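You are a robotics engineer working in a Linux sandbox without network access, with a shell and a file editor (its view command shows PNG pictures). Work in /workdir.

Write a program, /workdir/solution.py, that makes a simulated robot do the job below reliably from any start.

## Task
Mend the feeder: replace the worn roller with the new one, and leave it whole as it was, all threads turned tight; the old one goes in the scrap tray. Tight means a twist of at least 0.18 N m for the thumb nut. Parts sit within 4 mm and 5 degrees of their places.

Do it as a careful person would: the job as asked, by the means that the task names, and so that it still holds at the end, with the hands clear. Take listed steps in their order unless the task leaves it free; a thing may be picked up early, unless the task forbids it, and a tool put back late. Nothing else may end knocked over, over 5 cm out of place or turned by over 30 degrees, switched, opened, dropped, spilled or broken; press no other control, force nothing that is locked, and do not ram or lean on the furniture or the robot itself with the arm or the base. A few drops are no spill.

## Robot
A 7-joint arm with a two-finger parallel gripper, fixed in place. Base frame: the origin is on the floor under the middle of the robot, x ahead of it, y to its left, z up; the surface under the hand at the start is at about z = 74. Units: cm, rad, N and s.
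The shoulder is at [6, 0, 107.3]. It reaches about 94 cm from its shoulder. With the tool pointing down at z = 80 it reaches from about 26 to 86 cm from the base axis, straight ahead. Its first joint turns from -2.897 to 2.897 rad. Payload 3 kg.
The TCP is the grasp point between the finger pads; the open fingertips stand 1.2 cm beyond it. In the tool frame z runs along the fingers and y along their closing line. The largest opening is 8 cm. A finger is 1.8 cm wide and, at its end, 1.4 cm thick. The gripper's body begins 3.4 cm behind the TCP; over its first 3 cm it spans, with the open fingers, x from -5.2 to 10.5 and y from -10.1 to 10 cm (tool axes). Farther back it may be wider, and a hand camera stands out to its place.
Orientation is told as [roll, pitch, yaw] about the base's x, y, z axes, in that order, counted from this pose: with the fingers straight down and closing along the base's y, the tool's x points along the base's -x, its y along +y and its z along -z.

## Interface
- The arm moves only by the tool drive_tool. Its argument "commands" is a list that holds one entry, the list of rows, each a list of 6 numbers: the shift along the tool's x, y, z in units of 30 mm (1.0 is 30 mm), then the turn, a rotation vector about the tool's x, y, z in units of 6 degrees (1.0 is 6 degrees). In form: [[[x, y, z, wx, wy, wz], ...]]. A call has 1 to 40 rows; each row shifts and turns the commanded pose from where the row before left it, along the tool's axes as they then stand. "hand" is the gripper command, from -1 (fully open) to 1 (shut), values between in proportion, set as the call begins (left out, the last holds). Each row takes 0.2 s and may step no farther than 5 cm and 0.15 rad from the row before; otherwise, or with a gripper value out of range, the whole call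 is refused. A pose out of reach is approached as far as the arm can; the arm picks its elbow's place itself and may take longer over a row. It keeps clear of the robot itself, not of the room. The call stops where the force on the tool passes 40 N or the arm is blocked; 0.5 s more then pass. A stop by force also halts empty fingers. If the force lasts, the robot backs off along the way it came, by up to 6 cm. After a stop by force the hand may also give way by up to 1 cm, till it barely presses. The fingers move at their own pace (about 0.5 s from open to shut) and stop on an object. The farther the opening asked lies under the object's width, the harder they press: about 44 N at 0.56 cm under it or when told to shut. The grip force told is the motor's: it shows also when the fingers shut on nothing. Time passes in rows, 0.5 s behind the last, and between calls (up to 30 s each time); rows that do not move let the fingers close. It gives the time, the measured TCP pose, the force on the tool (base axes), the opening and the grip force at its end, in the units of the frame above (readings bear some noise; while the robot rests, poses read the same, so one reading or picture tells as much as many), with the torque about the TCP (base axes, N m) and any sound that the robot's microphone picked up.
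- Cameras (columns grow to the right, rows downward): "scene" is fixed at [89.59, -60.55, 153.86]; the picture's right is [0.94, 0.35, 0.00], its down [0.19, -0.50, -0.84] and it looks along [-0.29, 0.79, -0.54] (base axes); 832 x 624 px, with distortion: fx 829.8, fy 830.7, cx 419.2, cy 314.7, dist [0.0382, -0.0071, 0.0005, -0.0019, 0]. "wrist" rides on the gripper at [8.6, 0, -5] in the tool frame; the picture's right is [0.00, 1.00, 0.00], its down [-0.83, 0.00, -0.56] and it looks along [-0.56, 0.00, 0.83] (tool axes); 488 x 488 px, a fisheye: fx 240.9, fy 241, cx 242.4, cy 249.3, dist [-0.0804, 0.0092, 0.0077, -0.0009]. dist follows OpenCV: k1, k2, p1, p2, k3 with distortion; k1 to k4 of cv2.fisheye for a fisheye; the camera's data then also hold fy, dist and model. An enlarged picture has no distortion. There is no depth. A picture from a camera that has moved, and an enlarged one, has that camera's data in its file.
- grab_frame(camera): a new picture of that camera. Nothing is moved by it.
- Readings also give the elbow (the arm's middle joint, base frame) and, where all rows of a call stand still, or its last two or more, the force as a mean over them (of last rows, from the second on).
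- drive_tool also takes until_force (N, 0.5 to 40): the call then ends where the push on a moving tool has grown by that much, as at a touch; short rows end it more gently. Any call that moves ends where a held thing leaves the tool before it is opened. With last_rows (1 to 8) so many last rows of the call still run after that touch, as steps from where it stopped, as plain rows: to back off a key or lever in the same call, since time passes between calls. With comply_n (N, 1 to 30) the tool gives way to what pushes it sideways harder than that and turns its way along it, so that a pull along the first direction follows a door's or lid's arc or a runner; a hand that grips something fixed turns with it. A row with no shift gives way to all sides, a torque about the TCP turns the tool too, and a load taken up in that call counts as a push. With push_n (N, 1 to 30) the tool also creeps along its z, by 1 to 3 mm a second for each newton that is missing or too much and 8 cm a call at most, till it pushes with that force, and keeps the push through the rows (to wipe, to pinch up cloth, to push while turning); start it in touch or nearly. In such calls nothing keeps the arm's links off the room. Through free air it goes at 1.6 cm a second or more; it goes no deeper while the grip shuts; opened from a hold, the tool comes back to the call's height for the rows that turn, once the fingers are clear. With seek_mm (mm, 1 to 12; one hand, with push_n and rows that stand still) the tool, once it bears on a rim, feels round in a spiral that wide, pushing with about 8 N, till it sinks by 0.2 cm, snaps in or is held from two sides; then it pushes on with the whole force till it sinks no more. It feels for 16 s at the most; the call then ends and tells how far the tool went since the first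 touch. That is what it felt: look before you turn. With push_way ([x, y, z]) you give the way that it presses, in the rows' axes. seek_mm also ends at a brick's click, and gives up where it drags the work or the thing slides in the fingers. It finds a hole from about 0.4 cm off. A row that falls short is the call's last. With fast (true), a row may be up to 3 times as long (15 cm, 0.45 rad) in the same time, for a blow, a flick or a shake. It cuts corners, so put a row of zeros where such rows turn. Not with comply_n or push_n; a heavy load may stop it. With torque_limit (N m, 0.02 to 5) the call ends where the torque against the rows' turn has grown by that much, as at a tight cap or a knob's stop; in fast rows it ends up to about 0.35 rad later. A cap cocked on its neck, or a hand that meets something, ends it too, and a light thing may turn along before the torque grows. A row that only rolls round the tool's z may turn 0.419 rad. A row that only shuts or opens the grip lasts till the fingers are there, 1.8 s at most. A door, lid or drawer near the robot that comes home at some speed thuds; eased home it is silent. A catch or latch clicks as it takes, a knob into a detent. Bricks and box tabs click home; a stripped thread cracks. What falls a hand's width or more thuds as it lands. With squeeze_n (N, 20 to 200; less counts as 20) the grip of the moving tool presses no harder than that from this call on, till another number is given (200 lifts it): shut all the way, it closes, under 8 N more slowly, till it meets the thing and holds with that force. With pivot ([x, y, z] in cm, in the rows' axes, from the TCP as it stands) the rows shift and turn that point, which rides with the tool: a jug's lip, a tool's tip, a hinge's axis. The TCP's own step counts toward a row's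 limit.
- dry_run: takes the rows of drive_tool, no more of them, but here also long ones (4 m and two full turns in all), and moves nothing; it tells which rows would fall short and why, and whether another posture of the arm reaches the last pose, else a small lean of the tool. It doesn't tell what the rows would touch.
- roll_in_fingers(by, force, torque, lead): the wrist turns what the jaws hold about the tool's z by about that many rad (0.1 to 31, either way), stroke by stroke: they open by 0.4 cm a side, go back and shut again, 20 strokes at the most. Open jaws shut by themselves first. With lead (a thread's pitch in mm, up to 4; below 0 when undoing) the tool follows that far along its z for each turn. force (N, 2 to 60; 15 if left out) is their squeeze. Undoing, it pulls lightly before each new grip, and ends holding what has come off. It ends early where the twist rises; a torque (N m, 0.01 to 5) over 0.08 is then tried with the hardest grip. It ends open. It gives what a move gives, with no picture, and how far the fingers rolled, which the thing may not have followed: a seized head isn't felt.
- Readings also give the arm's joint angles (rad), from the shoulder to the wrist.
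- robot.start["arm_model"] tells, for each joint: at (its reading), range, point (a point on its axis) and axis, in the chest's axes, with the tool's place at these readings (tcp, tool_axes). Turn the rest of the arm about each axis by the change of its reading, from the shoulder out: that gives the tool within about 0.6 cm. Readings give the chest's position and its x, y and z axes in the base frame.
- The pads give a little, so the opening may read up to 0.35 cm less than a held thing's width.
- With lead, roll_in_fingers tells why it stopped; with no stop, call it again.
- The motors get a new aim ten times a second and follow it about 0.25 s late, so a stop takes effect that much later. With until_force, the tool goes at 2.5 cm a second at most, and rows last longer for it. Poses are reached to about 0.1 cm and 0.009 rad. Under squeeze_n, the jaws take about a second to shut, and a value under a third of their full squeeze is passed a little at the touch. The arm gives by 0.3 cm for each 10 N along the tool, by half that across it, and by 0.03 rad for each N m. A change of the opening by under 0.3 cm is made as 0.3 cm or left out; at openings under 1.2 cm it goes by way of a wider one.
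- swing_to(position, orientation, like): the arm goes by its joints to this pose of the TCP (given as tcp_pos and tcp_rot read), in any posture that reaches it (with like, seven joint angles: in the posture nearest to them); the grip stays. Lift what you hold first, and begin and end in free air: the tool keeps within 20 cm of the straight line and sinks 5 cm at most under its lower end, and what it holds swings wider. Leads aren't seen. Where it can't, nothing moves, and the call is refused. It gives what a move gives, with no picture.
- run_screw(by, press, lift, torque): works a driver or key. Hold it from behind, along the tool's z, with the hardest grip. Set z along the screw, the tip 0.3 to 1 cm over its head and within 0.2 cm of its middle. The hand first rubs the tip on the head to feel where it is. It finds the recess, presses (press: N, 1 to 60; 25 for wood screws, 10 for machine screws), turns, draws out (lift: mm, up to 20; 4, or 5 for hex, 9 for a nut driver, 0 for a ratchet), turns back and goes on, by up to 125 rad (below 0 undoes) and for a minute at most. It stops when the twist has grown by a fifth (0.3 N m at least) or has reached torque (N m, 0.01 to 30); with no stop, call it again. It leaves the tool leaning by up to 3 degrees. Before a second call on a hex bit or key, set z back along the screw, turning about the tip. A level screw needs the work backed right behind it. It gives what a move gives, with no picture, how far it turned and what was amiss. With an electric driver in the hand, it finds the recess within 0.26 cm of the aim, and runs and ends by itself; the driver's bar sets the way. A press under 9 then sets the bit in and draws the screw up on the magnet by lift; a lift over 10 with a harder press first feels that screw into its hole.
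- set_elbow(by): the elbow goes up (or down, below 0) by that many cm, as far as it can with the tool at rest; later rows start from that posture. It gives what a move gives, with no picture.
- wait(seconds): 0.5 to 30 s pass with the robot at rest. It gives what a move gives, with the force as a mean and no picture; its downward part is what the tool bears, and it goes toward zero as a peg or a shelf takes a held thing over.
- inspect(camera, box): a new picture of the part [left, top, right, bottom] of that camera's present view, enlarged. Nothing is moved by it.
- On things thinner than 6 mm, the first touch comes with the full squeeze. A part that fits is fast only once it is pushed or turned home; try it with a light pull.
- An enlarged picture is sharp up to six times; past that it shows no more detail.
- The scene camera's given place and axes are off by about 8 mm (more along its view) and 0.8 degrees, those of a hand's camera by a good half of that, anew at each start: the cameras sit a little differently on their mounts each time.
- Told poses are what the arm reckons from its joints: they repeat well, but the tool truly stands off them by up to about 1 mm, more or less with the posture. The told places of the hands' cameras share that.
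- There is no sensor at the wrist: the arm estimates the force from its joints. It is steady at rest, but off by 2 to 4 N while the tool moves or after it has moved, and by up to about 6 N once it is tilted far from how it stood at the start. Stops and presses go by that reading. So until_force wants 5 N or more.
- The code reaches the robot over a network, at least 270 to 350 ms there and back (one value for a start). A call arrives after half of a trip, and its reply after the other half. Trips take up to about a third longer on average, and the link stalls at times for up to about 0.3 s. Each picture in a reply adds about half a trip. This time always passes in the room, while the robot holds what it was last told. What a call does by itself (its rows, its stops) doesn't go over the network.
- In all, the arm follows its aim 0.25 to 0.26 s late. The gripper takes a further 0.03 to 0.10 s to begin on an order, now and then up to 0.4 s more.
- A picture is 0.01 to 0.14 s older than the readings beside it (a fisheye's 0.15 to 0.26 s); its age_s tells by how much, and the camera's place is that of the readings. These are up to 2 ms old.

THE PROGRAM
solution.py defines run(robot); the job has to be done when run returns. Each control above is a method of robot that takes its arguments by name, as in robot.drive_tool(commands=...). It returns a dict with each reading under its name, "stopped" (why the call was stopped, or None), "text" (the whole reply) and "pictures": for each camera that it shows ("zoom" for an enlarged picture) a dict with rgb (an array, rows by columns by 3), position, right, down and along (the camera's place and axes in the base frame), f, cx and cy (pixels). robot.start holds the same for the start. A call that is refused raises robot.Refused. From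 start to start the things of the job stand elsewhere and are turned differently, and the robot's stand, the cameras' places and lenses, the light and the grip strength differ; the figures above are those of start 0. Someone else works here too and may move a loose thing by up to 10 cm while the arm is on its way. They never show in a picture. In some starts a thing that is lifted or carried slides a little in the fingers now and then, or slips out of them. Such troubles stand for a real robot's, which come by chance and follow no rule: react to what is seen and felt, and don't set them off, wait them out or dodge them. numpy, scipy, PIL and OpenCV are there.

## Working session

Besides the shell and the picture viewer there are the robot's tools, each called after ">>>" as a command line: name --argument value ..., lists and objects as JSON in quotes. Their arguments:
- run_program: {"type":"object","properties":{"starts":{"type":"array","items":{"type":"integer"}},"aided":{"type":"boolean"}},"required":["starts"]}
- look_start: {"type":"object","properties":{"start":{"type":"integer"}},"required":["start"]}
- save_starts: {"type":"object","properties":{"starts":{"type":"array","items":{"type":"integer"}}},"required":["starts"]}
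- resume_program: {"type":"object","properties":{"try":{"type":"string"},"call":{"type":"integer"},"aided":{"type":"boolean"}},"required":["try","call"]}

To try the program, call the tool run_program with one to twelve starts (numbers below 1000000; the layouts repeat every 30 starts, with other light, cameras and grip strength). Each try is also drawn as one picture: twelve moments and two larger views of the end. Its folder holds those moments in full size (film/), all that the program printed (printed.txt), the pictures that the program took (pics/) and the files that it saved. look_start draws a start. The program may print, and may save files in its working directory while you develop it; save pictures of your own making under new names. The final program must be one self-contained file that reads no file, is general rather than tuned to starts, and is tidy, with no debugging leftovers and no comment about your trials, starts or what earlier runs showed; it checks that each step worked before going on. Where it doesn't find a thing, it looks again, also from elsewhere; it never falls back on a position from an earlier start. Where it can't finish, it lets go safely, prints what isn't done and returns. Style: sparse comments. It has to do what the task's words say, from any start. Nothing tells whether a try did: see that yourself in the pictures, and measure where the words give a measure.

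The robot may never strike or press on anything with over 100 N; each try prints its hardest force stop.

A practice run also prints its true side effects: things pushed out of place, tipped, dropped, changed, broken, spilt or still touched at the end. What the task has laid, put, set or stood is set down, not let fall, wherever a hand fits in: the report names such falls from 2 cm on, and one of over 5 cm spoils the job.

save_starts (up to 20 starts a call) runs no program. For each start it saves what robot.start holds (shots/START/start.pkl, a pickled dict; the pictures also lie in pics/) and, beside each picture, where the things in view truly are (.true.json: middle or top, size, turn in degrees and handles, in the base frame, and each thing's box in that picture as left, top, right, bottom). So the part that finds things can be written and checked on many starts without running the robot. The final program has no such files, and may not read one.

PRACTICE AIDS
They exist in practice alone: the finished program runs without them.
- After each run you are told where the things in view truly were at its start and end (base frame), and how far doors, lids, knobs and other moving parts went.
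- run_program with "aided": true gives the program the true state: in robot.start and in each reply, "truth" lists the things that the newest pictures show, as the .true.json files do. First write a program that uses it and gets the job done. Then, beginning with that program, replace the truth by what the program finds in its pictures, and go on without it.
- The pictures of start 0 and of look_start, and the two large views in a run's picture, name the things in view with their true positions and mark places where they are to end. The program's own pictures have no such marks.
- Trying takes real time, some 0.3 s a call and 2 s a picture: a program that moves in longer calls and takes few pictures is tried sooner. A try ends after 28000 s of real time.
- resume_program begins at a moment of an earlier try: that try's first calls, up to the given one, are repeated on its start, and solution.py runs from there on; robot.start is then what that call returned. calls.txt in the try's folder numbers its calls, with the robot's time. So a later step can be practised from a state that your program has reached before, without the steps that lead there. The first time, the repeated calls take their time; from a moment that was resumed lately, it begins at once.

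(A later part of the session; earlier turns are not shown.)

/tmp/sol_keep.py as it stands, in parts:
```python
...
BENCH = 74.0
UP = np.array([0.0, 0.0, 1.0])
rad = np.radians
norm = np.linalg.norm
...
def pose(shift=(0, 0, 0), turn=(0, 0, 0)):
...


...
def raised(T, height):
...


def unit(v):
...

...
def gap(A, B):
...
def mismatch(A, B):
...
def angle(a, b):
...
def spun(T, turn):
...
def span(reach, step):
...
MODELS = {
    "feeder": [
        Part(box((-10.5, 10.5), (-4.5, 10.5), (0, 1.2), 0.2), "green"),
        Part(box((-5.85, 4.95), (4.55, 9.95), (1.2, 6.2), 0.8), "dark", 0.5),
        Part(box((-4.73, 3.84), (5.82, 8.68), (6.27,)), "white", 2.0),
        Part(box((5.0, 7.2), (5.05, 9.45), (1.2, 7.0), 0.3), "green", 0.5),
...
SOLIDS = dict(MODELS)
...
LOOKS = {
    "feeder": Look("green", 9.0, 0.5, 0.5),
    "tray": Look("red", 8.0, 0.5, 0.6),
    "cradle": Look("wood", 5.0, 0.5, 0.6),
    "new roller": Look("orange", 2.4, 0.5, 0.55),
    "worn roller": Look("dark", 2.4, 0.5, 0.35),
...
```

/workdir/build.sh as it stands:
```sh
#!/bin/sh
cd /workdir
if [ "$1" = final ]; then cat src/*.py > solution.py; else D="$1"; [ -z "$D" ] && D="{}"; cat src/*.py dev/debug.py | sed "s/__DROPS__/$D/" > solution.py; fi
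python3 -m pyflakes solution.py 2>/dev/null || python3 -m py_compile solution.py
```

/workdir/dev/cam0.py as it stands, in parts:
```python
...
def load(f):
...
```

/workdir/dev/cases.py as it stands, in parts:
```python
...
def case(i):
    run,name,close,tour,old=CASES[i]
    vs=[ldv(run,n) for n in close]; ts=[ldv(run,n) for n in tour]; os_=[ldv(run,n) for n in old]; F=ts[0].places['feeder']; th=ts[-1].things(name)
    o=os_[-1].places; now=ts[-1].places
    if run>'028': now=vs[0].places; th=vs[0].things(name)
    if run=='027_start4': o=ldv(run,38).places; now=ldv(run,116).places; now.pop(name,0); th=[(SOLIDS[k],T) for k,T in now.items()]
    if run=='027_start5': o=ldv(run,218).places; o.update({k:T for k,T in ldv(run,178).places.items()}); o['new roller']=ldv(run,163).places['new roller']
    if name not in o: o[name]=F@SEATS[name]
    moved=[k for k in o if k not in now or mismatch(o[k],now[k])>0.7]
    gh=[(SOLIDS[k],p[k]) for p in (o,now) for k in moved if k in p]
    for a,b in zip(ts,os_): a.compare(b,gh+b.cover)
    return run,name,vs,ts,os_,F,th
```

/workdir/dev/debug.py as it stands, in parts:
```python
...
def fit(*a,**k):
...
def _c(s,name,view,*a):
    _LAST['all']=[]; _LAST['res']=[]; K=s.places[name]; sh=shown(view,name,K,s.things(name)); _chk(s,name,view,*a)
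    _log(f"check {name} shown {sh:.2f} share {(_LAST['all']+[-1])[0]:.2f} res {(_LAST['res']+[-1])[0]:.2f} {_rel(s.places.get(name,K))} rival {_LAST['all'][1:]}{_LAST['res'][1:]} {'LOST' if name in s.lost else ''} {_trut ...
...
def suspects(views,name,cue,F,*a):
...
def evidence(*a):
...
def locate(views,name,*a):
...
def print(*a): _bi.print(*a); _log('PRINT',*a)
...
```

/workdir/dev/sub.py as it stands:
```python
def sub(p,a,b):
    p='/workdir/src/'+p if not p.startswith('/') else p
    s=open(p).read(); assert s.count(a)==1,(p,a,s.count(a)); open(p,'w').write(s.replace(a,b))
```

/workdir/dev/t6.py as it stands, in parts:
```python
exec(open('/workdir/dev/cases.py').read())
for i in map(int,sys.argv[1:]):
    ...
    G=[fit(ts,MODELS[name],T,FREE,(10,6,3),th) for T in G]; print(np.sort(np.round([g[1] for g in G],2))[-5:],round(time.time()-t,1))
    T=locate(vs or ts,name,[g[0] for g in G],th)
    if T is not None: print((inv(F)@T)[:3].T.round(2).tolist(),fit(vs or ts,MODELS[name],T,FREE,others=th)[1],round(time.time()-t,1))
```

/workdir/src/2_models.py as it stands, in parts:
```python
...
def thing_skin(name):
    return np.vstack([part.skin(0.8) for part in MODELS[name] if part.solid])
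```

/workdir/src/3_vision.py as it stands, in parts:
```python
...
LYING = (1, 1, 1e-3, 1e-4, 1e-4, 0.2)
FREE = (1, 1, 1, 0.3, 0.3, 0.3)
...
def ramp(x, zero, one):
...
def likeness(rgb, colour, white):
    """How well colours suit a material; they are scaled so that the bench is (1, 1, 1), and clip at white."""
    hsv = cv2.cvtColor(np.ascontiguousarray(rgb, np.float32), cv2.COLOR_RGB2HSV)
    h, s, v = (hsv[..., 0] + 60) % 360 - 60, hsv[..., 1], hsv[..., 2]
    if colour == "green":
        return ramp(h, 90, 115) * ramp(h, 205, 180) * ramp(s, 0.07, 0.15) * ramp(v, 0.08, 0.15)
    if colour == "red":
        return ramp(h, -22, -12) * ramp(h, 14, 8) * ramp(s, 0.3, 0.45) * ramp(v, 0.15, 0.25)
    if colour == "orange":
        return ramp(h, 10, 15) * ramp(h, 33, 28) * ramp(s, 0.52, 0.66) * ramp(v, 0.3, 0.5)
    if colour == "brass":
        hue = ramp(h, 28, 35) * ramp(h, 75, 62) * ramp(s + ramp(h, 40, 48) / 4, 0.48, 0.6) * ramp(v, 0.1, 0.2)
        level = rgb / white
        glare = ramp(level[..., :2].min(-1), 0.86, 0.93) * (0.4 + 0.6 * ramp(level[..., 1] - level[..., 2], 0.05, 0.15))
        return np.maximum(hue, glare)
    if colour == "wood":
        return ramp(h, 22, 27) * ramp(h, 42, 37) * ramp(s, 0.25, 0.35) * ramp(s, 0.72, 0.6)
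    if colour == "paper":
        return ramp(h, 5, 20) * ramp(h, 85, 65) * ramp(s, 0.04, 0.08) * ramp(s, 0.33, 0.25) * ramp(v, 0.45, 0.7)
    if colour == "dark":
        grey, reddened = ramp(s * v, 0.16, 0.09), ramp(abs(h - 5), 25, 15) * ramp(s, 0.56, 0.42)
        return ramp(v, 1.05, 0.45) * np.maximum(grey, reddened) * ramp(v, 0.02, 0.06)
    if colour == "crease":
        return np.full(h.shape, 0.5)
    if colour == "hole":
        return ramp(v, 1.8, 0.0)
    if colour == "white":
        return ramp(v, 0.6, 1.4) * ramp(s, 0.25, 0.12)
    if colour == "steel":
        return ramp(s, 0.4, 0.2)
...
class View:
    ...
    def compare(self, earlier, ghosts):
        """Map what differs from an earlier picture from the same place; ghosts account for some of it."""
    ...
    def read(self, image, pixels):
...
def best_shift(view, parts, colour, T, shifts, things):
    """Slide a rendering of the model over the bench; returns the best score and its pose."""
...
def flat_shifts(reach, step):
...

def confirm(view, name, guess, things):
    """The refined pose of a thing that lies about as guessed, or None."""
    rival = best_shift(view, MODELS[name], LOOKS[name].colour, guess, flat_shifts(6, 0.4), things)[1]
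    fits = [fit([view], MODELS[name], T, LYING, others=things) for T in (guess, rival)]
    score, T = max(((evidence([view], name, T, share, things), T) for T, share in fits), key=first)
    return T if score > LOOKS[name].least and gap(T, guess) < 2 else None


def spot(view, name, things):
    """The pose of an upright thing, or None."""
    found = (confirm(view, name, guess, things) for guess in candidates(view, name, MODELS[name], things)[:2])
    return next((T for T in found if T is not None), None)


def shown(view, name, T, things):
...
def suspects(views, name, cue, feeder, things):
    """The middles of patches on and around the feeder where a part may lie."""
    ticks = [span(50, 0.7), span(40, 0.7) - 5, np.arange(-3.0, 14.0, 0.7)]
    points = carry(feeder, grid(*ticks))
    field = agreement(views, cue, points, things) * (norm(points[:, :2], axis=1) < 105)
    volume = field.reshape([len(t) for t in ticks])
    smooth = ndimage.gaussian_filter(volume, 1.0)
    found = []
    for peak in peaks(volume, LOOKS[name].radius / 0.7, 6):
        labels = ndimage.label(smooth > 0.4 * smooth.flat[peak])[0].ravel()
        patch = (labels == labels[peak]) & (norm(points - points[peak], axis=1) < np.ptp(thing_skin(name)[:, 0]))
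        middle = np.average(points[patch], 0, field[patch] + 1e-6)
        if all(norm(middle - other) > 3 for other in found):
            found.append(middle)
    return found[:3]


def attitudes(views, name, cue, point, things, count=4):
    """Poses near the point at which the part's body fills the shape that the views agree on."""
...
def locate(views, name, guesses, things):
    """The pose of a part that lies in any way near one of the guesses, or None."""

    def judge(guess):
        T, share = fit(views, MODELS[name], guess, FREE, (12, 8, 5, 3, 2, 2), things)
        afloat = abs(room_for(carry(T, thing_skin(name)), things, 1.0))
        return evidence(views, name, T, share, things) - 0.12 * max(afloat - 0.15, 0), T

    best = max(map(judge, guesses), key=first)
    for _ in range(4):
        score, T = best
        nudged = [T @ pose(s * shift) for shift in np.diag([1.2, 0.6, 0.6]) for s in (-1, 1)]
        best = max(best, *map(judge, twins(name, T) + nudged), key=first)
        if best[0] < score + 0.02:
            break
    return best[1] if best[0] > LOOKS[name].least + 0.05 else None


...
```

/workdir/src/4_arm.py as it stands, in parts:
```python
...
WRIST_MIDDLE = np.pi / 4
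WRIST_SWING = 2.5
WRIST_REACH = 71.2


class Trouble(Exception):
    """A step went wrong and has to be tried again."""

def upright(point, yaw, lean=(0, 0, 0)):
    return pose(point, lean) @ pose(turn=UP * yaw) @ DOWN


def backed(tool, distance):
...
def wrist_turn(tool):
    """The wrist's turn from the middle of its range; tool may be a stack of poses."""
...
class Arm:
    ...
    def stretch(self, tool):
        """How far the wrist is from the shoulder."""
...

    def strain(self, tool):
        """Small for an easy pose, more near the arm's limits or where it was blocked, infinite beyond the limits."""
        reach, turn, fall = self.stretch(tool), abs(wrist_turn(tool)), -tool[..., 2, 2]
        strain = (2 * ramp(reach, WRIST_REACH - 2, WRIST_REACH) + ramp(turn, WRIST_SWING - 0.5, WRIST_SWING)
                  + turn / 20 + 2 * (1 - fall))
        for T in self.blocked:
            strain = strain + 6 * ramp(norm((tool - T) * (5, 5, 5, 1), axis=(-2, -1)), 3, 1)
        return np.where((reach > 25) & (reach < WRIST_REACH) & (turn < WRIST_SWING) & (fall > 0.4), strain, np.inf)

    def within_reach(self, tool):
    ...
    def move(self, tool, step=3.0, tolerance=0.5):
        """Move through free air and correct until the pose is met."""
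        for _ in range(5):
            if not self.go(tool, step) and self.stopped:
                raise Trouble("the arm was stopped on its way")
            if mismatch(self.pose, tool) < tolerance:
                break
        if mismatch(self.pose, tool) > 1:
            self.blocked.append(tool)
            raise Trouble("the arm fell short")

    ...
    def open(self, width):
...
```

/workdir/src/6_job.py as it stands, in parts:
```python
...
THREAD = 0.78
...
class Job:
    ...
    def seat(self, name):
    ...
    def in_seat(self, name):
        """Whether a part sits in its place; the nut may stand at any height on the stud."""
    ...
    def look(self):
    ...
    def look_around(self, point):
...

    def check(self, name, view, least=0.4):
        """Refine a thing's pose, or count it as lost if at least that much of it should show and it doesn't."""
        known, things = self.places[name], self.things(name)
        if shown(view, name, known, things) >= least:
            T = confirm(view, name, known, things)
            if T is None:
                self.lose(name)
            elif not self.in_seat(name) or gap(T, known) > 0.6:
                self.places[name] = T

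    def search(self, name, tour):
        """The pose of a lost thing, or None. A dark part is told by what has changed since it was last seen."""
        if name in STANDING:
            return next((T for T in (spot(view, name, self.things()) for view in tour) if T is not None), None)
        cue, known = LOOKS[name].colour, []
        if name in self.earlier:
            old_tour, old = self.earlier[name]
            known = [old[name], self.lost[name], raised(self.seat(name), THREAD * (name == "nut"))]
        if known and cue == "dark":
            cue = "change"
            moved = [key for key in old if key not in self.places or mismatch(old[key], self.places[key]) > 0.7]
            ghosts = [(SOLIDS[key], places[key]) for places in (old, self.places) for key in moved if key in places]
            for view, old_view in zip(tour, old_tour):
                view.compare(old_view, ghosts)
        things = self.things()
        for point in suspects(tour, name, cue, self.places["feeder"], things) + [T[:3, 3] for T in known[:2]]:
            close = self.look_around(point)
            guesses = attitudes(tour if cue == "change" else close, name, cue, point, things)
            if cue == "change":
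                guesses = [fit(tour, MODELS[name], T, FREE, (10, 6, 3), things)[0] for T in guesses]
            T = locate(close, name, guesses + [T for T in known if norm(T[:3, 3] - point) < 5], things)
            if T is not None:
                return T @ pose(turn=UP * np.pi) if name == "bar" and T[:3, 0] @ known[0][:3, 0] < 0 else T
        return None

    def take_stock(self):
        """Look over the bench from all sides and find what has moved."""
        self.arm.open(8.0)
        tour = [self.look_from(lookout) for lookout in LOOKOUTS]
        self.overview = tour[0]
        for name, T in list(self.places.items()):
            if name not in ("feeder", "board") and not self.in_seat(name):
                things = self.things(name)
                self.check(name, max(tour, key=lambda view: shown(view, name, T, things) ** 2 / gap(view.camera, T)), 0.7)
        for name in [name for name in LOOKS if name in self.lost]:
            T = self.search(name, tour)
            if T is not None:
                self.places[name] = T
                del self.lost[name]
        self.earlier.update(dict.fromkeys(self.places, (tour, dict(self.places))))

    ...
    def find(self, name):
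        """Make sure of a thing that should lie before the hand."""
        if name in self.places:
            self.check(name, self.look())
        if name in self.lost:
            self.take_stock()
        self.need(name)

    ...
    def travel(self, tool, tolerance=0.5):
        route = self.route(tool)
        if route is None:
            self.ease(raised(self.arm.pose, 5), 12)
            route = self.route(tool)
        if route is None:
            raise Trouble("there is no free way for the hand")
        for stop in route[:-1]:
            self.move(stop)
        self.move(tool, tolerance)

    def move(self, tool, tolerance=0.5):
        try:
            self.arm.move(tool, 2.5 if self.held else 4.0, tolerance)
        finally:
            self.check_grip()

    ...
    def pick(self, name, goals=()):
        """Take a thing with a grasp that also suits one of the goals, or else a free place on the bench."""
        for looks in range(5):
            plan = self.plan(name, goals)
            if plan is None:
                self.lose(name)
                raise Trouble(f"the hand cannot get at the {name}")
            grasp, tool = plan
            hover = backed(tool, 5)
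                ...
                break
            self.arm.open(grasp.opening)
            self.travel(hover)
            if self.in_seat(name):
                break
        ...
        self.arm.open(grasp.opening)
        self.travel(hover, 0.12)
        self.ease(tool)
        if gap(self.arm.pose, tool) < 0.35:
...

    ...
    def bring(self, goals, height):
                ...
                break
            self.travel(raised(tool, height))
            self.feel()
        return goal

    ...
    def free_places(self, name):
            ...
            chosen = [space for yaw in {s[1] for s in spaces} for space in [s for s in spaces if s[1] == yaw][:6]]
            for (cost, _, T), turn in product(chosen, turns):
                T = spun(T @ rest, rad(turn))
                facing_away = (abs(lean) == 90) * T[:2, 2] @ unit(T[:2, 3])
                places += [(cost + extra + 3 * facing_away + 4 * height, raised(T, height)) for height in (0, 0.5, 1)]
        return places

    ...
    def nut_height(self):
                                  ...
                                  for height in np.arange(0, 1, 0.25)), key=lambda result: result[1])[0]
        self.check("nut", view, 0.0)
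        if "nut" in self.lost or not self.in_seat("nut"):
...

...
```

View /workdir/dev/m.png

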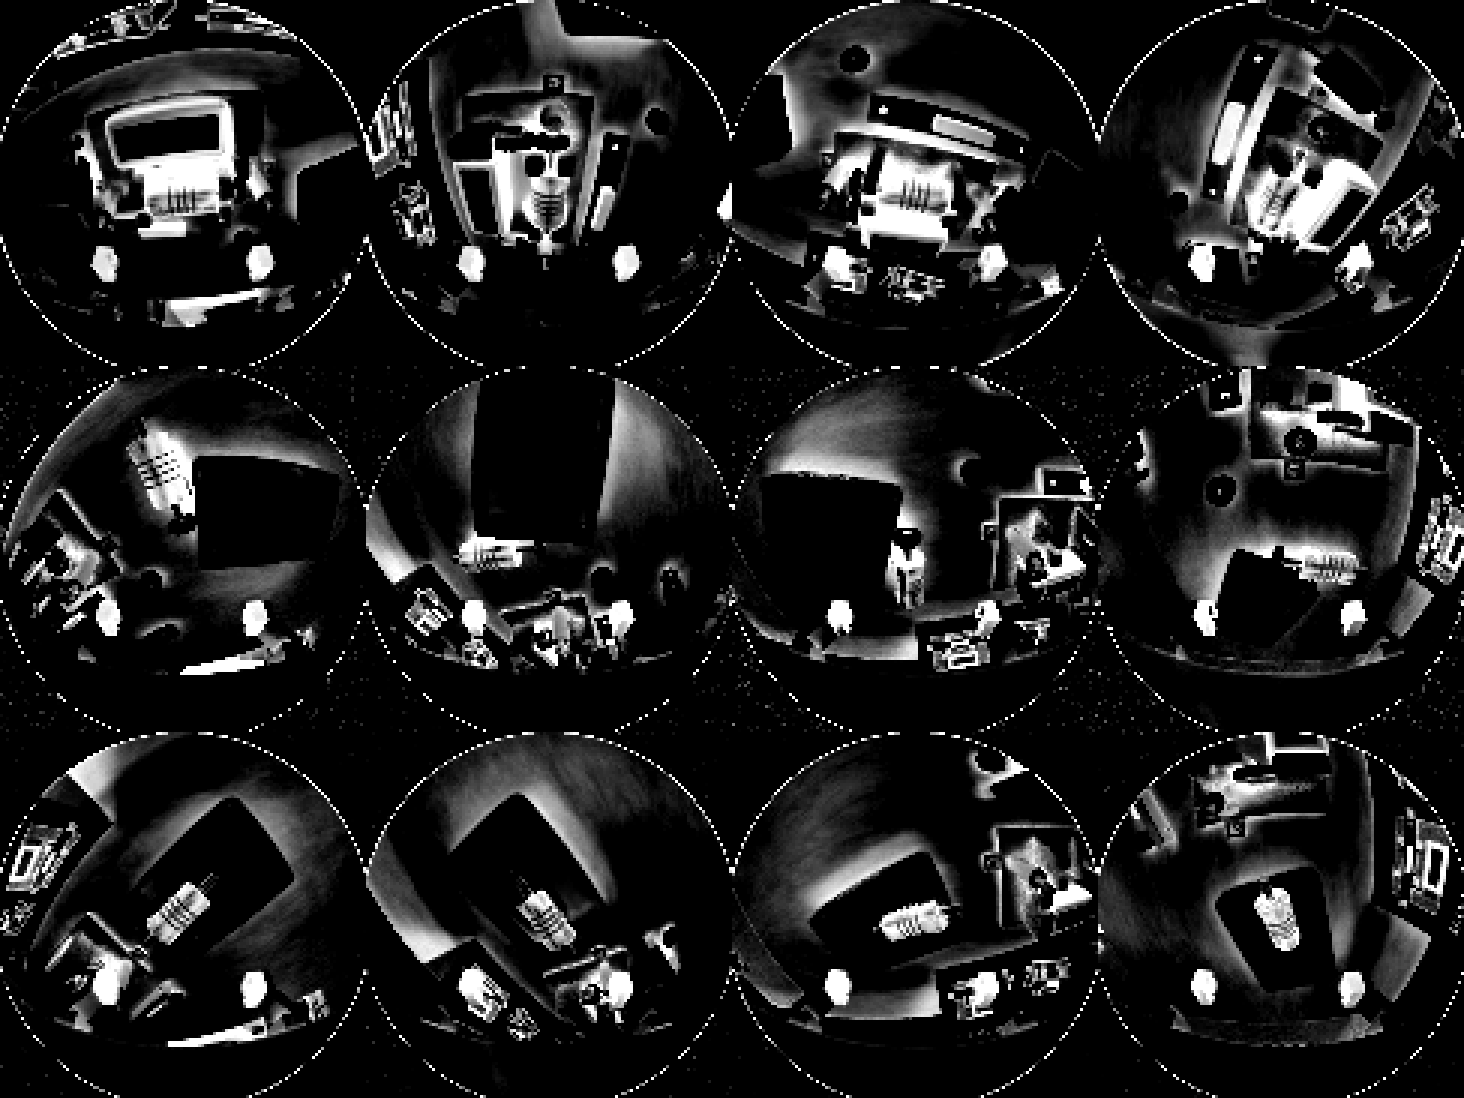

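```bash
cd /workdir && cat dev/recheck2.py && cat > /tmp/ed.py <<'EOF'
exec(open('/workdir/dev/sub.py').read())
sub('3_vision.py','''    if colour == "green":
        return ramp(h, 90, 115) * ramp(h, 205, 180) * ramp(s, 0.07, 0.15) * ramp(v, 0.08, 0.15)
''','''    greenish = ramp(h, 90, 115) * ramp(h, 205, 180)
    if colour == "green":
        return greenish * ramp(s, 0.07, 0.15) * ramp(v, 0.08, 0.15)
''')
sub('3_vision.py','''        grey, reddened = ramp(s * v, 0.16, 0.09), ramp(abs(h - 5), 25, 15) * ramp(s, 0.56, 0.42)
''','''        grey = ramp(s * v, 0.16, 0.09) * (1 - greenish * ramp(s, 0.14, 0.3))
        reddened = ramp(abs(h - 5), 25, 15) * ramp(s, 0.56, 0.42)
''')
EOF
python3 /tmp/ed.py; python3 dev/t7.py | grep ^031
```

```text
# re-evaluate all checks offline, with decoys
exec(open('/workdir/dev/lib.py').read())
import collections, multiprocessing as mp
def one(d):
    out=[]; n=None; rng=np.random.default_rng(1)
    for l in open(d+'/log.txt'):
        m=re.match(r'  #(\d+) pic',l)
        if m: n=int(m[1])
        m=re.match(r'check (.*) shown (\S+) share (\S+) res (\S+) \[([^\]]*)\]',l)
        if m and float(m[3])>0.1:
            name=m[1]; v=ldv(os.path.basename(d),n)
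            if name not in v.places: continue
            T=v.places[name].copy(); T[:3,3]=carry(v.places['feeder'],np.array(m[5].split(),float)); th=v.things(name)
            out.append((name,1,confirm(v,name,T,th) is None,d[-11:],n))
            a=rng.uniform(0,6.28); G=shifted(T,rng.uniform(2.5,9)*np.array([np.cos(a),np.sin(a),0]))
            if shown(v,name,G,th)>0.4:
                G=confirm(v,name,G,th); out.append((name,0,G is not None and gap(G,T)>1,d[-11:],n))
    return out
with mp.Pool(2) as p: R=sum(p.map(one,sorted(glob.glob(f'/workdir/runs/{sys.argv[1]}'))),[])
for name in MODELS:
    for k in (1,0):
        r=[x for x in R if x[0]==name and x[1]==k]
        if not r: continue
        print(name,'true' if k else 'decoy',len(r),[x[3:] for x in r if x[2]])
031_start53 [ 0.01 -0.08  4.47] 0.46 [np.float64(0.71), np.float64(0.61), np.float64(0.71), np.float64(0.62)] 0.008248367728162953
031_start31 [22.64  4.39  1.99] 0.62 [np.float64(0.71), np.float64(0.75), np.float64(0.69), np.float64(0.72)] -0.09014722605871484
031_start40 [22.54  4.1   3.04] 0.49 [np.float64(0.79), np.float64(0.71), np.float64(0.62), np.float64(0.66)] -0.1703577212426467
```

View /workdir/dev/m.png

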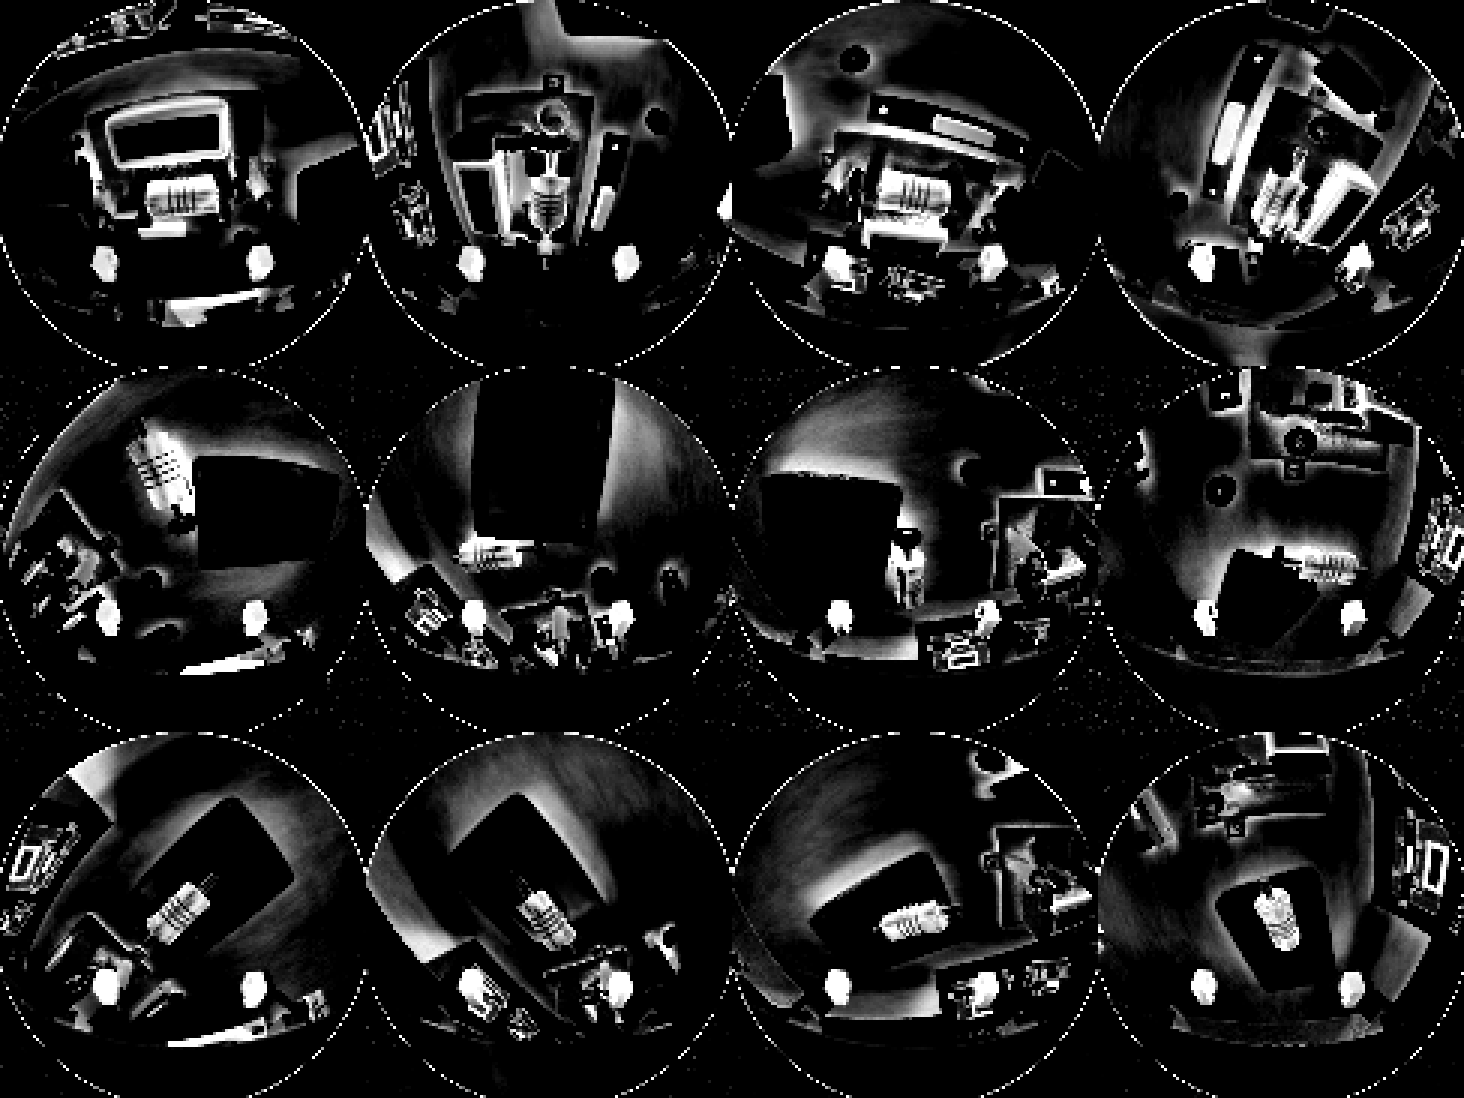

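```bash
cd /workdir && cat > /tmp/ed.py <<'EOF'
exec(open('/workdir/dev/sub.py').read())
sub('3_vision.py','''def confirm(view, name, guess, things):
    """The refined pose of a thing that lies about as guessed, or None."""
    rival = best_shift(view, MODELS[name], LOOKS[name].colour, guess, flat_shifts(6, 0.4), things)[1]
    fits = [fit([view], MODELS[name], T, LYING, others=things) for T in (guess, rival)]
    score, T = max(((evidence([view], name, T, share, things), T) for T, share in fits), key=first)
''','''def confirm(views, name, guess, things):
    """The refined pose of a thing that lies about as guessed, or None."""
    rival = best_shift(views[0], MODELS[name], LOOKS[name].colour, guess, flat_shifts(6, 0.4), things)[1]
    fits = [fit(views, MODELS[name], T, LYING, others=things) for T in (guess, rival)]
    score, T = max(((evidence(views, name, T, share, things), T) for T, share in fits), key=first)
''')
sub('3_vision.py','''(confirm(view, name, guess, things) for''','''(confirm([view], name, guess, things) for''')
sub('3_vision.py','''        nudged = [T @ pose(s * shift) for shift in np.diag([1.2, 0.6, 0.6]) for s in (-1, 1)]
''','''        nudged = [T @ pose(s * shift) for shift in np.diag([1.2, 0.6, 0.6]) for s in (-1, 1)]
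        nudged += [spun(T, turn) for turn in (-0.25, 0.25)]
''')
sub('6_job.py','''    def check(self, name, view, least=0.4):
        """Refine a thing's pose, or count it as lost if at least that much of it should show and it doesn't."""
        known, things = self.places[name], self.things(name)
        if shown(view, name, known, things) >= least:
            T = confirm(view, name, known, things)
''','''    def check(self, name, views, least=0.4):
        """Refine a thing's pose, or count it as lost if at least that much of it should show and it doesn't."""
        known, things = self.places[name], self.things(name)
        views = [view for view in views if shown(view, name, known, things) >= least]
        if views:
            T = confirm(sorted(views, key=lambda view: gap(view.camera, known))[:3], name, known, things)
''')
sub('6_job.py','''        for name, T in list(self.places.items()):
            if name not in ("feeder", "board") and not self.in_seat(name):
                things = self.things(name)
                self.check(name, max(tour, key=lambda view: shown(view, name, T, things) ** 2 / gap(view.camera, T)), 0.7)
''','''        for name in list(self.places):
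            if name not in ("feeder", "board") and not self.in_seat(name):
                self.check(name, tour, 0.7)
''')
sub('6_job.py','''self.check(name, self.look())''','''self.check(name, [self.look()])''')
sub('6_job.py','''self.check("nut", view, 0.0)''','''self.check("nut", [view], 0.0)''')
sub('6_job.py','''        cue, known = LOOKS[name].colour, []
        if name in self.earlier:
            old_tour, old = self.earlier[name]
            known = [old[name], self.lost[name], raised(self.seat(name), THREAD * (name == "nut"))]
        if known and cue == "dark":
            cue = "change"
            moved = [key for key in old if key not in self.places or mismatch(old[key], self.places[key]) > 0.7]
            ghosts = [(SOLIDS[key], places[key]) for places in (old, self.places) for key in moved if key in places]
            for view, old_view in zip(tour, old_tour):
                view.compare(old_view, ghosts)
        things = self.things()
        for point in suspects(tour, name, cue, self.places["feeder"], things) + [T[:3, 3] for T in known[:2]]:
            close = self.look_around(point)
            guesses = attitudes(tour if cue == "change" else close, name, cue, point, things)
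            if cue == "change":
                guesses = [fit(tour, MODELS[name], T, FREE, (10, 6, 3), things)[0] for T in guesses]
            T = locate(close, name, guesses + [T for T in known if norm(T[:3, 3] - point) < 5], things)
''','''        colour, known, things = LOOKS[name].colour, [], self.things()
        cue = "change" if colour == "dark" else colour
        if name in self.earlier:
            old_tour, old = self.earlier[name]
            known = [old[name], self.lost[name], raised(self.seat(name), THREAD * (name == "nut"))]
            moved = [key for key in old if key not in self.places or mismatch(old[key], self.places[key]) > 0.7]
            ghosts = [(SOLIDS[key], self.places[key]) for key in moved if key in self.places]
            ghosts += [(SOLIDS[key], old[key]) for key in moved if old[key][2, 3] > BENCH + 4]
            for view, old_view in zip(tour, old_tour):
                view.compare(old_view, ghosts)
        for point in suspects(tour, name, cue, self.places["feeder"], things) + [T[:3, 3] for T in known[:2]]:
            close = self.look_around(point)
            guesses = [T for T in known if norm(T[:3, 3] - point) < 5]
            if name != "bar":
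                guesses += attitudes(close, name, colour, point, things)
            if cue == "change":
                guesses += [fit(tour, MODELS[name], T, FREE, (10, 6, 3), things)[0]
                            for T in attitudes(tour, name, cue, point, things)]
            T = locate(close, name, guesses, things)
''')
sub('4_arm.py','''def upright(point''','''class Blocked(Trouble):
    """The hand does not get where it should."""


def upright(point''')
sub('4_arm.py','''raise Trouble("the arm was stopped''','''raise Blocked("the arm was stopped''')
sub('4_arm.py','''            self.blocked.append(tool)
            raise Trouble("the arm fell''','''            raise Blocked("the arm fell''')
sub('4_arm.py','''    def strain(self, tool):
        """Small for an easy pose, more near the arm's limits or where it was blocked, infinite beyond the limits."""
        reach, turn, fall = self.stretch(tool), abs(wrist_turn(tool)), -tool[..., 2, 2]
        strain = (2 * ramp(reach, WRIST_REACH - 2, WRIST_REACH) + ramp(turn, WRIST_SWING - 0.5, WRIST_SWING)
                  + turn / 20 + 2 * (1 - fall))
        for T in self.blocked:
            strain = strain + 6 * ramp(norm((tool - T) * (5, 5, 5, 1), axis=(-2, -1)), 3, 1)
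        return np.where((reach > 25) & (reach < WRIST_REACH) & (turn < WRIST_SWING) & (fall > 0.4), strain, np.inf)
''','''    def bend(self, tool):
        """The sine of the angle by which the hand points down from the forearm; the wrist flips where it is zero."""
        flange, reach = backed(tool, 20.7)[..., :3, 3] - self.shoulder, self.stretch(tool)
        out = norm(flange[..., :2], axis=-1)
        elbow = np.arccos(np.clip((reach ** 2 + FOREARM ** 2 - UPPER_ARM ** 2) / (2 * reach * FOREARM), -1, 1))
        pitch = np.arctan2(flange[..., 2], out) - elbow - 0.21
        return (flange * tool[..., :3, 2])[..., :2].sum(-1) / out * np.sin(pitch) - tool[..., 2, 2] * np.cos(pitch)

    def strain(self, tool):
        """Small for an easy pose, more near the arm's limits or where it was blocked, infinite beyond the limits."""
        reach, bend, turn, fall = self.stretch(tool), self.bend(tool), abs(wrist_turn(tool)), -tool[..., 2, 2]
        blocks = sum(ramp(norm((tool - T) * (5, 5, 5, 1), axis=(-2, -1)), 3, 1) for T in self.blocked)
        strain = (2 * ramp(reach, WRIST_REACH - 2, WRIST_REACH) + ramp(turn, WRIST_SWING - 0.5, WRIST_SWING)
                  + 3 * ramp(bend, 0.45, 0.25) + turn / 20 + 2 * (1 - fall) + 6 * blocks)
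        able = (reach > 25) & (reach < WRIST_REACH) & (bend > 0.25) & (turn < WRIST_SWING) & (fall > 0.4)
        return np.where(able & (blocks < 1.5), strain, np.inf)
''')
sub('4_arm.py','''WRIST_REACH = 71.2
''','''WRIST_REACH = 71.2
UPPER_ARM, FOREARM = 32.7, 39.3
''')
sub('6_job.py','''raise Trouble("there is no free way''','''raise Blocked("there is no free way''')
sub('6_job.py','''    def move(self, tool, tolerance=0.5):
''','''    def approach(self, tool, hover, tolerance=0.5):
        """Travel to where the hand hovers before a grasp or a release; plans avoid that one if it fails."""
        try:
            self.travel(hover, tolerance)
        except Blocked:
            self.arm.blocked.append(tool)
            raise

    def move(self, tool, tolerance=0.5):
''')
sub('6_job.py','''            self.travel(hover)
''','''            self.approach(tool, hover)
''')
sub('6_job.py','''        self.travel(hover, 0.12)
''','''        self.approach(tool, hover, 0.12)
''')
sub('6_job.py','''            self.travel(raised(tool, height))
''','''            self.approach(tool, raised(tool, height))
''')
sub('/workdir/dev/debug.py',"""sh=shown(view,name,K,s.things(name))""","""sh=max(shown(v,name,K,s.things(name)) for v in view)""")
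sub('/workdir/dev/cases.py',"""for k in moved if k in p]""","""for k in moved if k in p and (p is now or p[k][2,3]>BENCH+4)]""")
EOF
python3 /tmp/ed.py; sed -i 's/confirm(v,/confirm([v],/g' dev/recheck2.py
sed -i 's/    T=locate(vs or ts,name,\[g\[0\] for g in G\],th)/    T=locate(vs or ts,name,[g[0] for g in G]+(attitudes(vs or ts,name,"dark",S[0],th) if name!="bar" else []),th)/' dev/t6.py
(python3 dev/t6.py 0 1 5 > /tmp/a.txt 2>&1 & python3 dev/t6.py 2 3 6 > /tmp/b.txt 2>&1; wait); cat /tmp/a.txt /tmp/b.txt | grep -v '^\[\[\['
cat > /tmp/bend.py <<'EOF'
exec(open('/workdir/dev/lib.py').read())
a=Arm.__new__(Arm); a.shoulder=np.array([6,0,107.3]); R=[]
for d in glob.glob('/workdir/runs/031_*'):
    J=None
    for l in open(d+'/log.txt'):
        m=re.search(r' J\[([^\]]*)\]',l)
        if m: J=np.array(m[1].split(),float)
        m=re.match(r'  #(\d+) pic wrist',l)
        if m and J is not None:
            T=pickle.load(open(f'{d}/v{int(m[1]):03d}.pkl','rb'))['pose']
            R.append((np.degrees(angle(T[:3,2],-UP)),a.bend(T),np.sin(J[5])*np.cos(J[4]),wrist_turn(T),-J[6]-WRIST_MIDDLE,J[2]))
R=np.array(R); print(R[R[:,0]>18].round(2)[::2]); U=R[R[:,0]<3]; print(U[:,1].min(),np.abs(U[:,1]-U[:,2]).mean())
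EOF
python3 /tmp/bend.py
```

```text
027_start4 [[-3.0, -9.2, 3.9], [5.2, 3.2, 6.2]] 1.0
[0.39 0.51 0.54 0.55 0.58] 7.0
[[-0.97, 0.24, 0.0], [0.0, 0.01, 1.0], [0.24, 0.97, -0.01], [-0.2, -7.81, 1.6]] 0.5398773006134969 34.0
027_start2 [[5.9, -8.1, 3.7], [6.0, 2.7, 6.8]] 0.6
[0.64 0.64 0.72 0.73 0.74] 6.4
[[0.82, 0.55, 0.16], [0.54, -0.65, -0.54], [-0.19, 0.53, -0.83], [4.55, -9.54, 3.06]] 0.8994413407821229 29.0
031_start31 [[22.2, 3.1, 3.0], [3.1, -2.8, 6.1], [19.7, 0.1, 6.5]] 1.1
[0.47 0.49 0.54 0.6  0.7 ] 1.0
[[-0.16, -0.99, 0.0], [0.98, -0.16, 0.12], [-0.12, 0.02, 0.99], [22.64, 4.39, 2.0]] 0.6043425814234017 6.2
027_start5 [[-4.1, -6.7, 4.5]] 2.2
[0.67 0.8  0.83 0.86 0.92] 6.3
[[1.0, -0.01, 0.0], [0.01, 1.0, 0.0], [-0.0, -0.0, 1.0], [-5.56, -7.63, 0.69]] 0.8457516339869281 28.4
027_start22 [[22.5, -13.3, 3.8], [1.5, -4.1, 3.1], [-16.4, 17.6, 12.9]] 1.3
[0.48 0.5  0.61 0.64 0.74] 0.8
[[-1.0, -0.02, -0.0], [0.02, -0.92, -0.39], [0.0, -0.39, 0.92], [24.54, -13.33, 1.92]] 0.737012987012987 5.4
031_start40 [[22.6, 4.1, 4.4], [4.7, -0.7, 7.1], [19.8, 2.0, 7.4]] 0.6
[0.16 0.16 0.16 0.17 0.29] 1.0
[[0.96, 0.18, -0.21], [-0.21, 0.97, -0.1], [0.19, 0.14, 0.97], [22.55, 4.1, 3.06]] 0.5210396039603961 6.5
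[[27.62  0.17  0.1   1.46  1.61  0.5 ]
 [20.67  0.59  0.56  0.63  0.71  0.  ]
 [20.65  0.59  0.55  0.63  0.51  0.2 ]
 [30.83 -0.18 -0.03 -0.22  1.71  0.4 ]
 [30.42 -0.18  0.   -0.24  1.91  0.6 ]
 [59.7   1.    0.63 -0.8  -0.09 -1.2 ]
 [30.49 -0.13 -0.17 -0.5   0.11  0.6 ]
 [32.37  0.07  0.1   0.25  0.61  0.9 ]
 [21.92  0.34  0.36 -1.93 -1.79 -0.8 ]
 [24.92  0.74  0.75  0.49  0.71 -0.2 ]
 [20.57 -0.18 -0.24 -1.04 -2.09 -0.9 ]
 [49.57 -0.82 -0.68  2.2  -0.39  0.7 ]
 [40.39 -0.22 -0.29 -0.93 -2.39  1.  ]]
0.27693412778266907 0.030127044415347904
```

```bash
cd /workdir && cat > /tmp/ed.py <<'EOF'
exec(open('/workdir/dev/sub.py').read())
sub('3_vision.py','''        nudged = [T @ pose(s * shift) for shift in np.diag([1.2, 0.6, 0.6]) for s in (-1, 1)]
        nudged += [spun(T, turn) for turn in (-0.25, 0.25)]
''','''        nudged = [T @ pose((x, 0, 0)) for x in span(length(name) / 5, 1.2) if x]
        nudged += [moved for s in (-0.6, 0.6) for moved in (T @ pose((0, s, 0)), T @ pose((0, 0, s)), spun(T, 0.4 * s))]
''')
sub('3_vision.py','''< np.ptp(thing_skin(name)[:, 0]))''','''< length(name))''')
sub('2_models.py','''for part in MODELS[name] if part.solid])
''','''for part in MODELS[name] if part.solid])


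def length(name):
    return np.ptp(thing_skin(name)[:, 0])
''')
sub('4_arm.py','''        reach, bend, turn, fall = self.stretch(tool), self.bend(tool), abs(wrist_turn(tool)), -tool[..., 2, 2]
''','''        reach, turn, fall = self.stretch(tool), abs(wrist_turn(tool)), -tool[..., 2, 2]
        flip = ramp(self.bend(tool), 0.45, 0.2) * ramp(fall, 0.97, 0.93)
''')
sub('4_arm.py','''3 * ramp(bend, 0.45, 0.25)''','''4 * flip''')
sub('4_arm.py','''(bend > 0.25)''','''(flip < 1)''')
EOF
python3 /tmp/ed.py; python3 dev/t6.py 0 | tail -1; (timeout 500 python3 dev/t8.py nut 180 2 > /tmp/a.txt 2>&1 & timeout 500 python3 dev/t8.py bar 90 1 > /tmp/b.txt 2>&1; wait); cat /tmp/a.txt /tmp/b.txt | sed 's/tilt //g; s/lean //g; s/size //g'; sed -i 's/3 \* facing_away/0 * facing_away/' src/6_job.py;  (timeout 500 python3 dev/t8.py nut 180 2 > /tmp/a.txt 2>&1 & timeout 500 python3 dev/t8.py bar 90 1 > /tmp/b.txt 2>&1; wait); cat /tmp/a.txt /tmp/b.txt | sed 's/tilt //g; s/lean //g; s/size //g'
```

```text
[[-0.97, 0.24, 0.0], [0.0, 0.01, 1.0], [0.24, 0.97, -0.01], [2.27, -8.42, 1.6]] 0.7561837455830389 36.2
026_start10 at [ -7. -17.] [180 50 3.1] [102 12 3.1] [0 0 3.1] SEAT 7s
026_start14 at [-12. -12.] [180 50 3.1] [102 12 3.1] [0 0 3.1] SEAT 8s
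026_start21 at [ -9. -21.] [180 50 3.1] [102 12 3.1] [0 0 3.1] SEAT 6s
026_start22 at [  5. -13.] [180 50 3.1] [102 19 3.1] [0 0 3.1] SEAT 5s
026_start23 at [ -2. -11.] [180 50 3.1] [102 12 3.1] [0 0 3.1] SEAT 6s
026_start24 at [ -3. -19.] [180 50 3.1] [102 22 3.1] [0 0 3.1] SEAT 5s
026_start26 at [ 0. -8.] [180 20 3.1] [102 52 3.1] SEAT 3s
026_start27 at [-5. -7.] [180 20 3.1] [102 42 3.1] SEAT 4s
026_start28 at [  6. -20.] [180 50 3.1] [102 52 3.1] SEAT 3s
026_start29 at [-9. -8.] [180 30 3.1] [102 52 3.1] SEAT 4s
026_start3 at [ 10. -12.] [180 50 3.1] [102 12 3.1] [0 0 3.1] SEAT 5s
026_start9 at [  0. -13.] [180 50 3.1] [102 42 3.1] SEAT 5s
026_start10 at [ 13. -17.] [90 40 7.0] [0 0 1.8] SEAT 2s
026_start14 at [ -1. -20.] [90 40 7.0] [0 0 1.8] SEAT 2s
026_start21 at [ -9. -18.] [90 20 7.0] [0 0 1.8] SEAT 2s
026_start22 at [ -7. -14.] [90 20 7.0] [0 0 1.8] SEAT 2s
026_start23 at [ -7. -19.] [90 20 7.0] [0 0 1.8] SEAT 1s
026_start24 at [  0. -20.] [90 50 7.0] [0 0 1.8] SEAT 2s
026_start26 at [-14. -14.] [90 30 7.0] [0 0 1.8] SEAT 2s
026_start27 at [-13. -12.] [90 20 7.0] [0 0 1.8] SEAT 1s
026_start28 at [  3. -18.] [90 20 7.0] [0 0 1.8] SEAT 1s
026_start29 at [  9. -19.] [90 20 7.0] [0 0 1.8] SEAT 1s
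026_start3 at [ -9. -21.] [90 20 7.0] [0 0 1.8] SEAT 2s
026_start9 at [ -7. -22.] [90 50 7.0] [0 0 1.8] SEAT 2s
026_start10 at [ -7. -17.] [180 50 3.1] [102 12 3.1] [0 0 3.1] SEAT 8s
026_start14 at [-12. -12.] [180 50 3.1] [102 12 3.1] [0 0 3.1] SEAT 8s
026_start21 at [ -9. -21.] [180 50 3.1] [102 12 3.1] [0 0 3.1] SEAT 6s
026_start22 at [  5. -13.] [180 50 3.1] [102 19 3.1] [0 0 3.1] SEAT 5s
026_start23 at [ -2. -11.] [180 50 3.1] [102 12 3.1] [0 0 3.1] SEAT 5s
026_start24 at [ -3. -19.] [180 50 3.1] [102 22 3.1] [0 0 3.1] SEAT 5s
026_start26 at [ 0. -8.] [180 20 3.1] [102 52 3.1] SEAT 4s
026_start27 at [-5. -7.] [180 20 3.1] [102 42 3.1] SEAT 4s
026_start28 at [  6. -20.] [180 50 3.1] [102 52 3.1] SEAT 3s
026_start29 at [-9. -8.] [180 30 3.1] [102 52 3.1] SEAT 4s
026_start3 at [ 10. -12.] [180 50 3.1] [102 12 3.1] [0 0 3.1] SEAT 5s
026_start9 at [  0. -13.] [180 50 3.1] [102 42 3.1] SEAT 4s
026_start10 at [ 13. -17.] [90 40 7.0] [0 0 1.8] SEAT 2s
026_start14 at [ -1. -20.] [90 40 7.0] [0 0 1.8] SEAT 2s
026_start21 at [ -9. -18.] [90 20 7.0] [0 0 1.8] SEAT 1s
026_start22 at [ -7. -14.] [90 20 7.0] [0 0 1.8] SEAT 2s
026_start23 at [ -7. -19.] [90 20 7.0] [0 0 1.8] SEAT 2s
026_start24 at [  0. -20.] [90 50 7.0] [0 0 1.8] SEAT 2s
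026_start26 at [-14. -14.] [90 30 7.0] [0 0 1.8] SEAT 1s
026_start27 at [-13. -12.] [90 20 7.0] [0 0 1.8] SEAT 1s
026_start28 at [  3. -18.] [90 20 7.0] [0 0 1.8] SEAT 2s
026_start29 at [  9. -19.] [90 20 7.0] [0 0 1.8] SEAT 1s
026_start3 at [ -9. -21.] [90 20 7.0] [0 0 1.8] SEAT 1s
026_start9 at [ -7. -22.] [90 50 7.0] [0 0 1.8] SEAT 1s
```

```bash
cd /workdir && cat > /tmp/ed.py <<'EOF'
exec(open('/workdir/dev/sub.py').read())
sub('6_job.py','''            for (cost, _, T), turn in product(chosen, turns):
                T = spun(T @ rest, rad(turn))
                facing_away = (abs(lean) == 90) * T[:2, 2] @ unit(T[:2, 3])
                places += [(cost + extra + 0 * facing_away + 4 * height, raised(T, height)) for height in (0, 0.5, 1)]
''','''            places += [(cost + extra + 4 * height, raised(spun(T @ rest, rad(turn)), height))
                       for cost, _, T in chosen for turn in turns for height in (0, 0.5, 1)]
''')
EOF
python3 /tmp/ed.py; timeout 500 python3 dev/t8.py bar 180 1 | sed 's/tilt //g; s/lean //g; s/size //g'; timeout 550 python3 dev/recheck2.py '026*'; ./build.sh
```

```text
026_start10 at [ 13. -17.] [180 0 3.2] [90 20 7.0] [0 0 1.8] SEAT 2s
026_start14 at [-14. -10.] [180 0 3.2] [90 20 7.0] [0 0 1.8] SEAT 2s
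026_start21 at [ -1. -20.] [180 0 3.2] [90 20 7.0] [0 0 1.8] SEAT 2s
026_start22 at [ -9. -18.] [180 0 3.2] [90 20 7.0] [0 0 1.8] SEAT 2s
026_start23 at [ -7. -14.] [180 0 3.2] [90 20 7.0] [0 0 1.8] SEAT 2s
026_start24 at [ -7. -19.] [180 0 3.2] [90 20 7.0] [0 0 1.8] SEAT 2s
026_start26 at [  0. -20.] [180 0 3.2] [90 20 7.0] [0 0 1.8] SEAT 2s
026_start27 at [  8. -12.] [180 0 3.2] [90 20 7.0] [0 0 1.8] SEAT 2s
026_start28 at [-14. -14.] [180 0 3.2] [90 20 7.0] [0 0 1.8] SEAT 2s
026_start29 at [-13. -12.] [180 0 3.2] [90 20 7.0] [0 0 1.8] SEAT 2s
026_start3 at [  3. -18.] [180 0 3.2] [90 20 7.0] [0 0 1.8] SEAT 2s
026_start9 at [  0. -14.] [180 0 3.2] [90 20 7.0] [0 0 1.8] SEAT 2s
bar true 83 []
bar decoy 83 []
nut true 244 []
nut decoy 230 []
new roller true 81 []
new roller decoy 81 []
worn roller true 64 []
worn roller decoy 63 []
tray true 81 []
tray decoy 81 []
cradle true 81 []
cradle decoy 81 []
```

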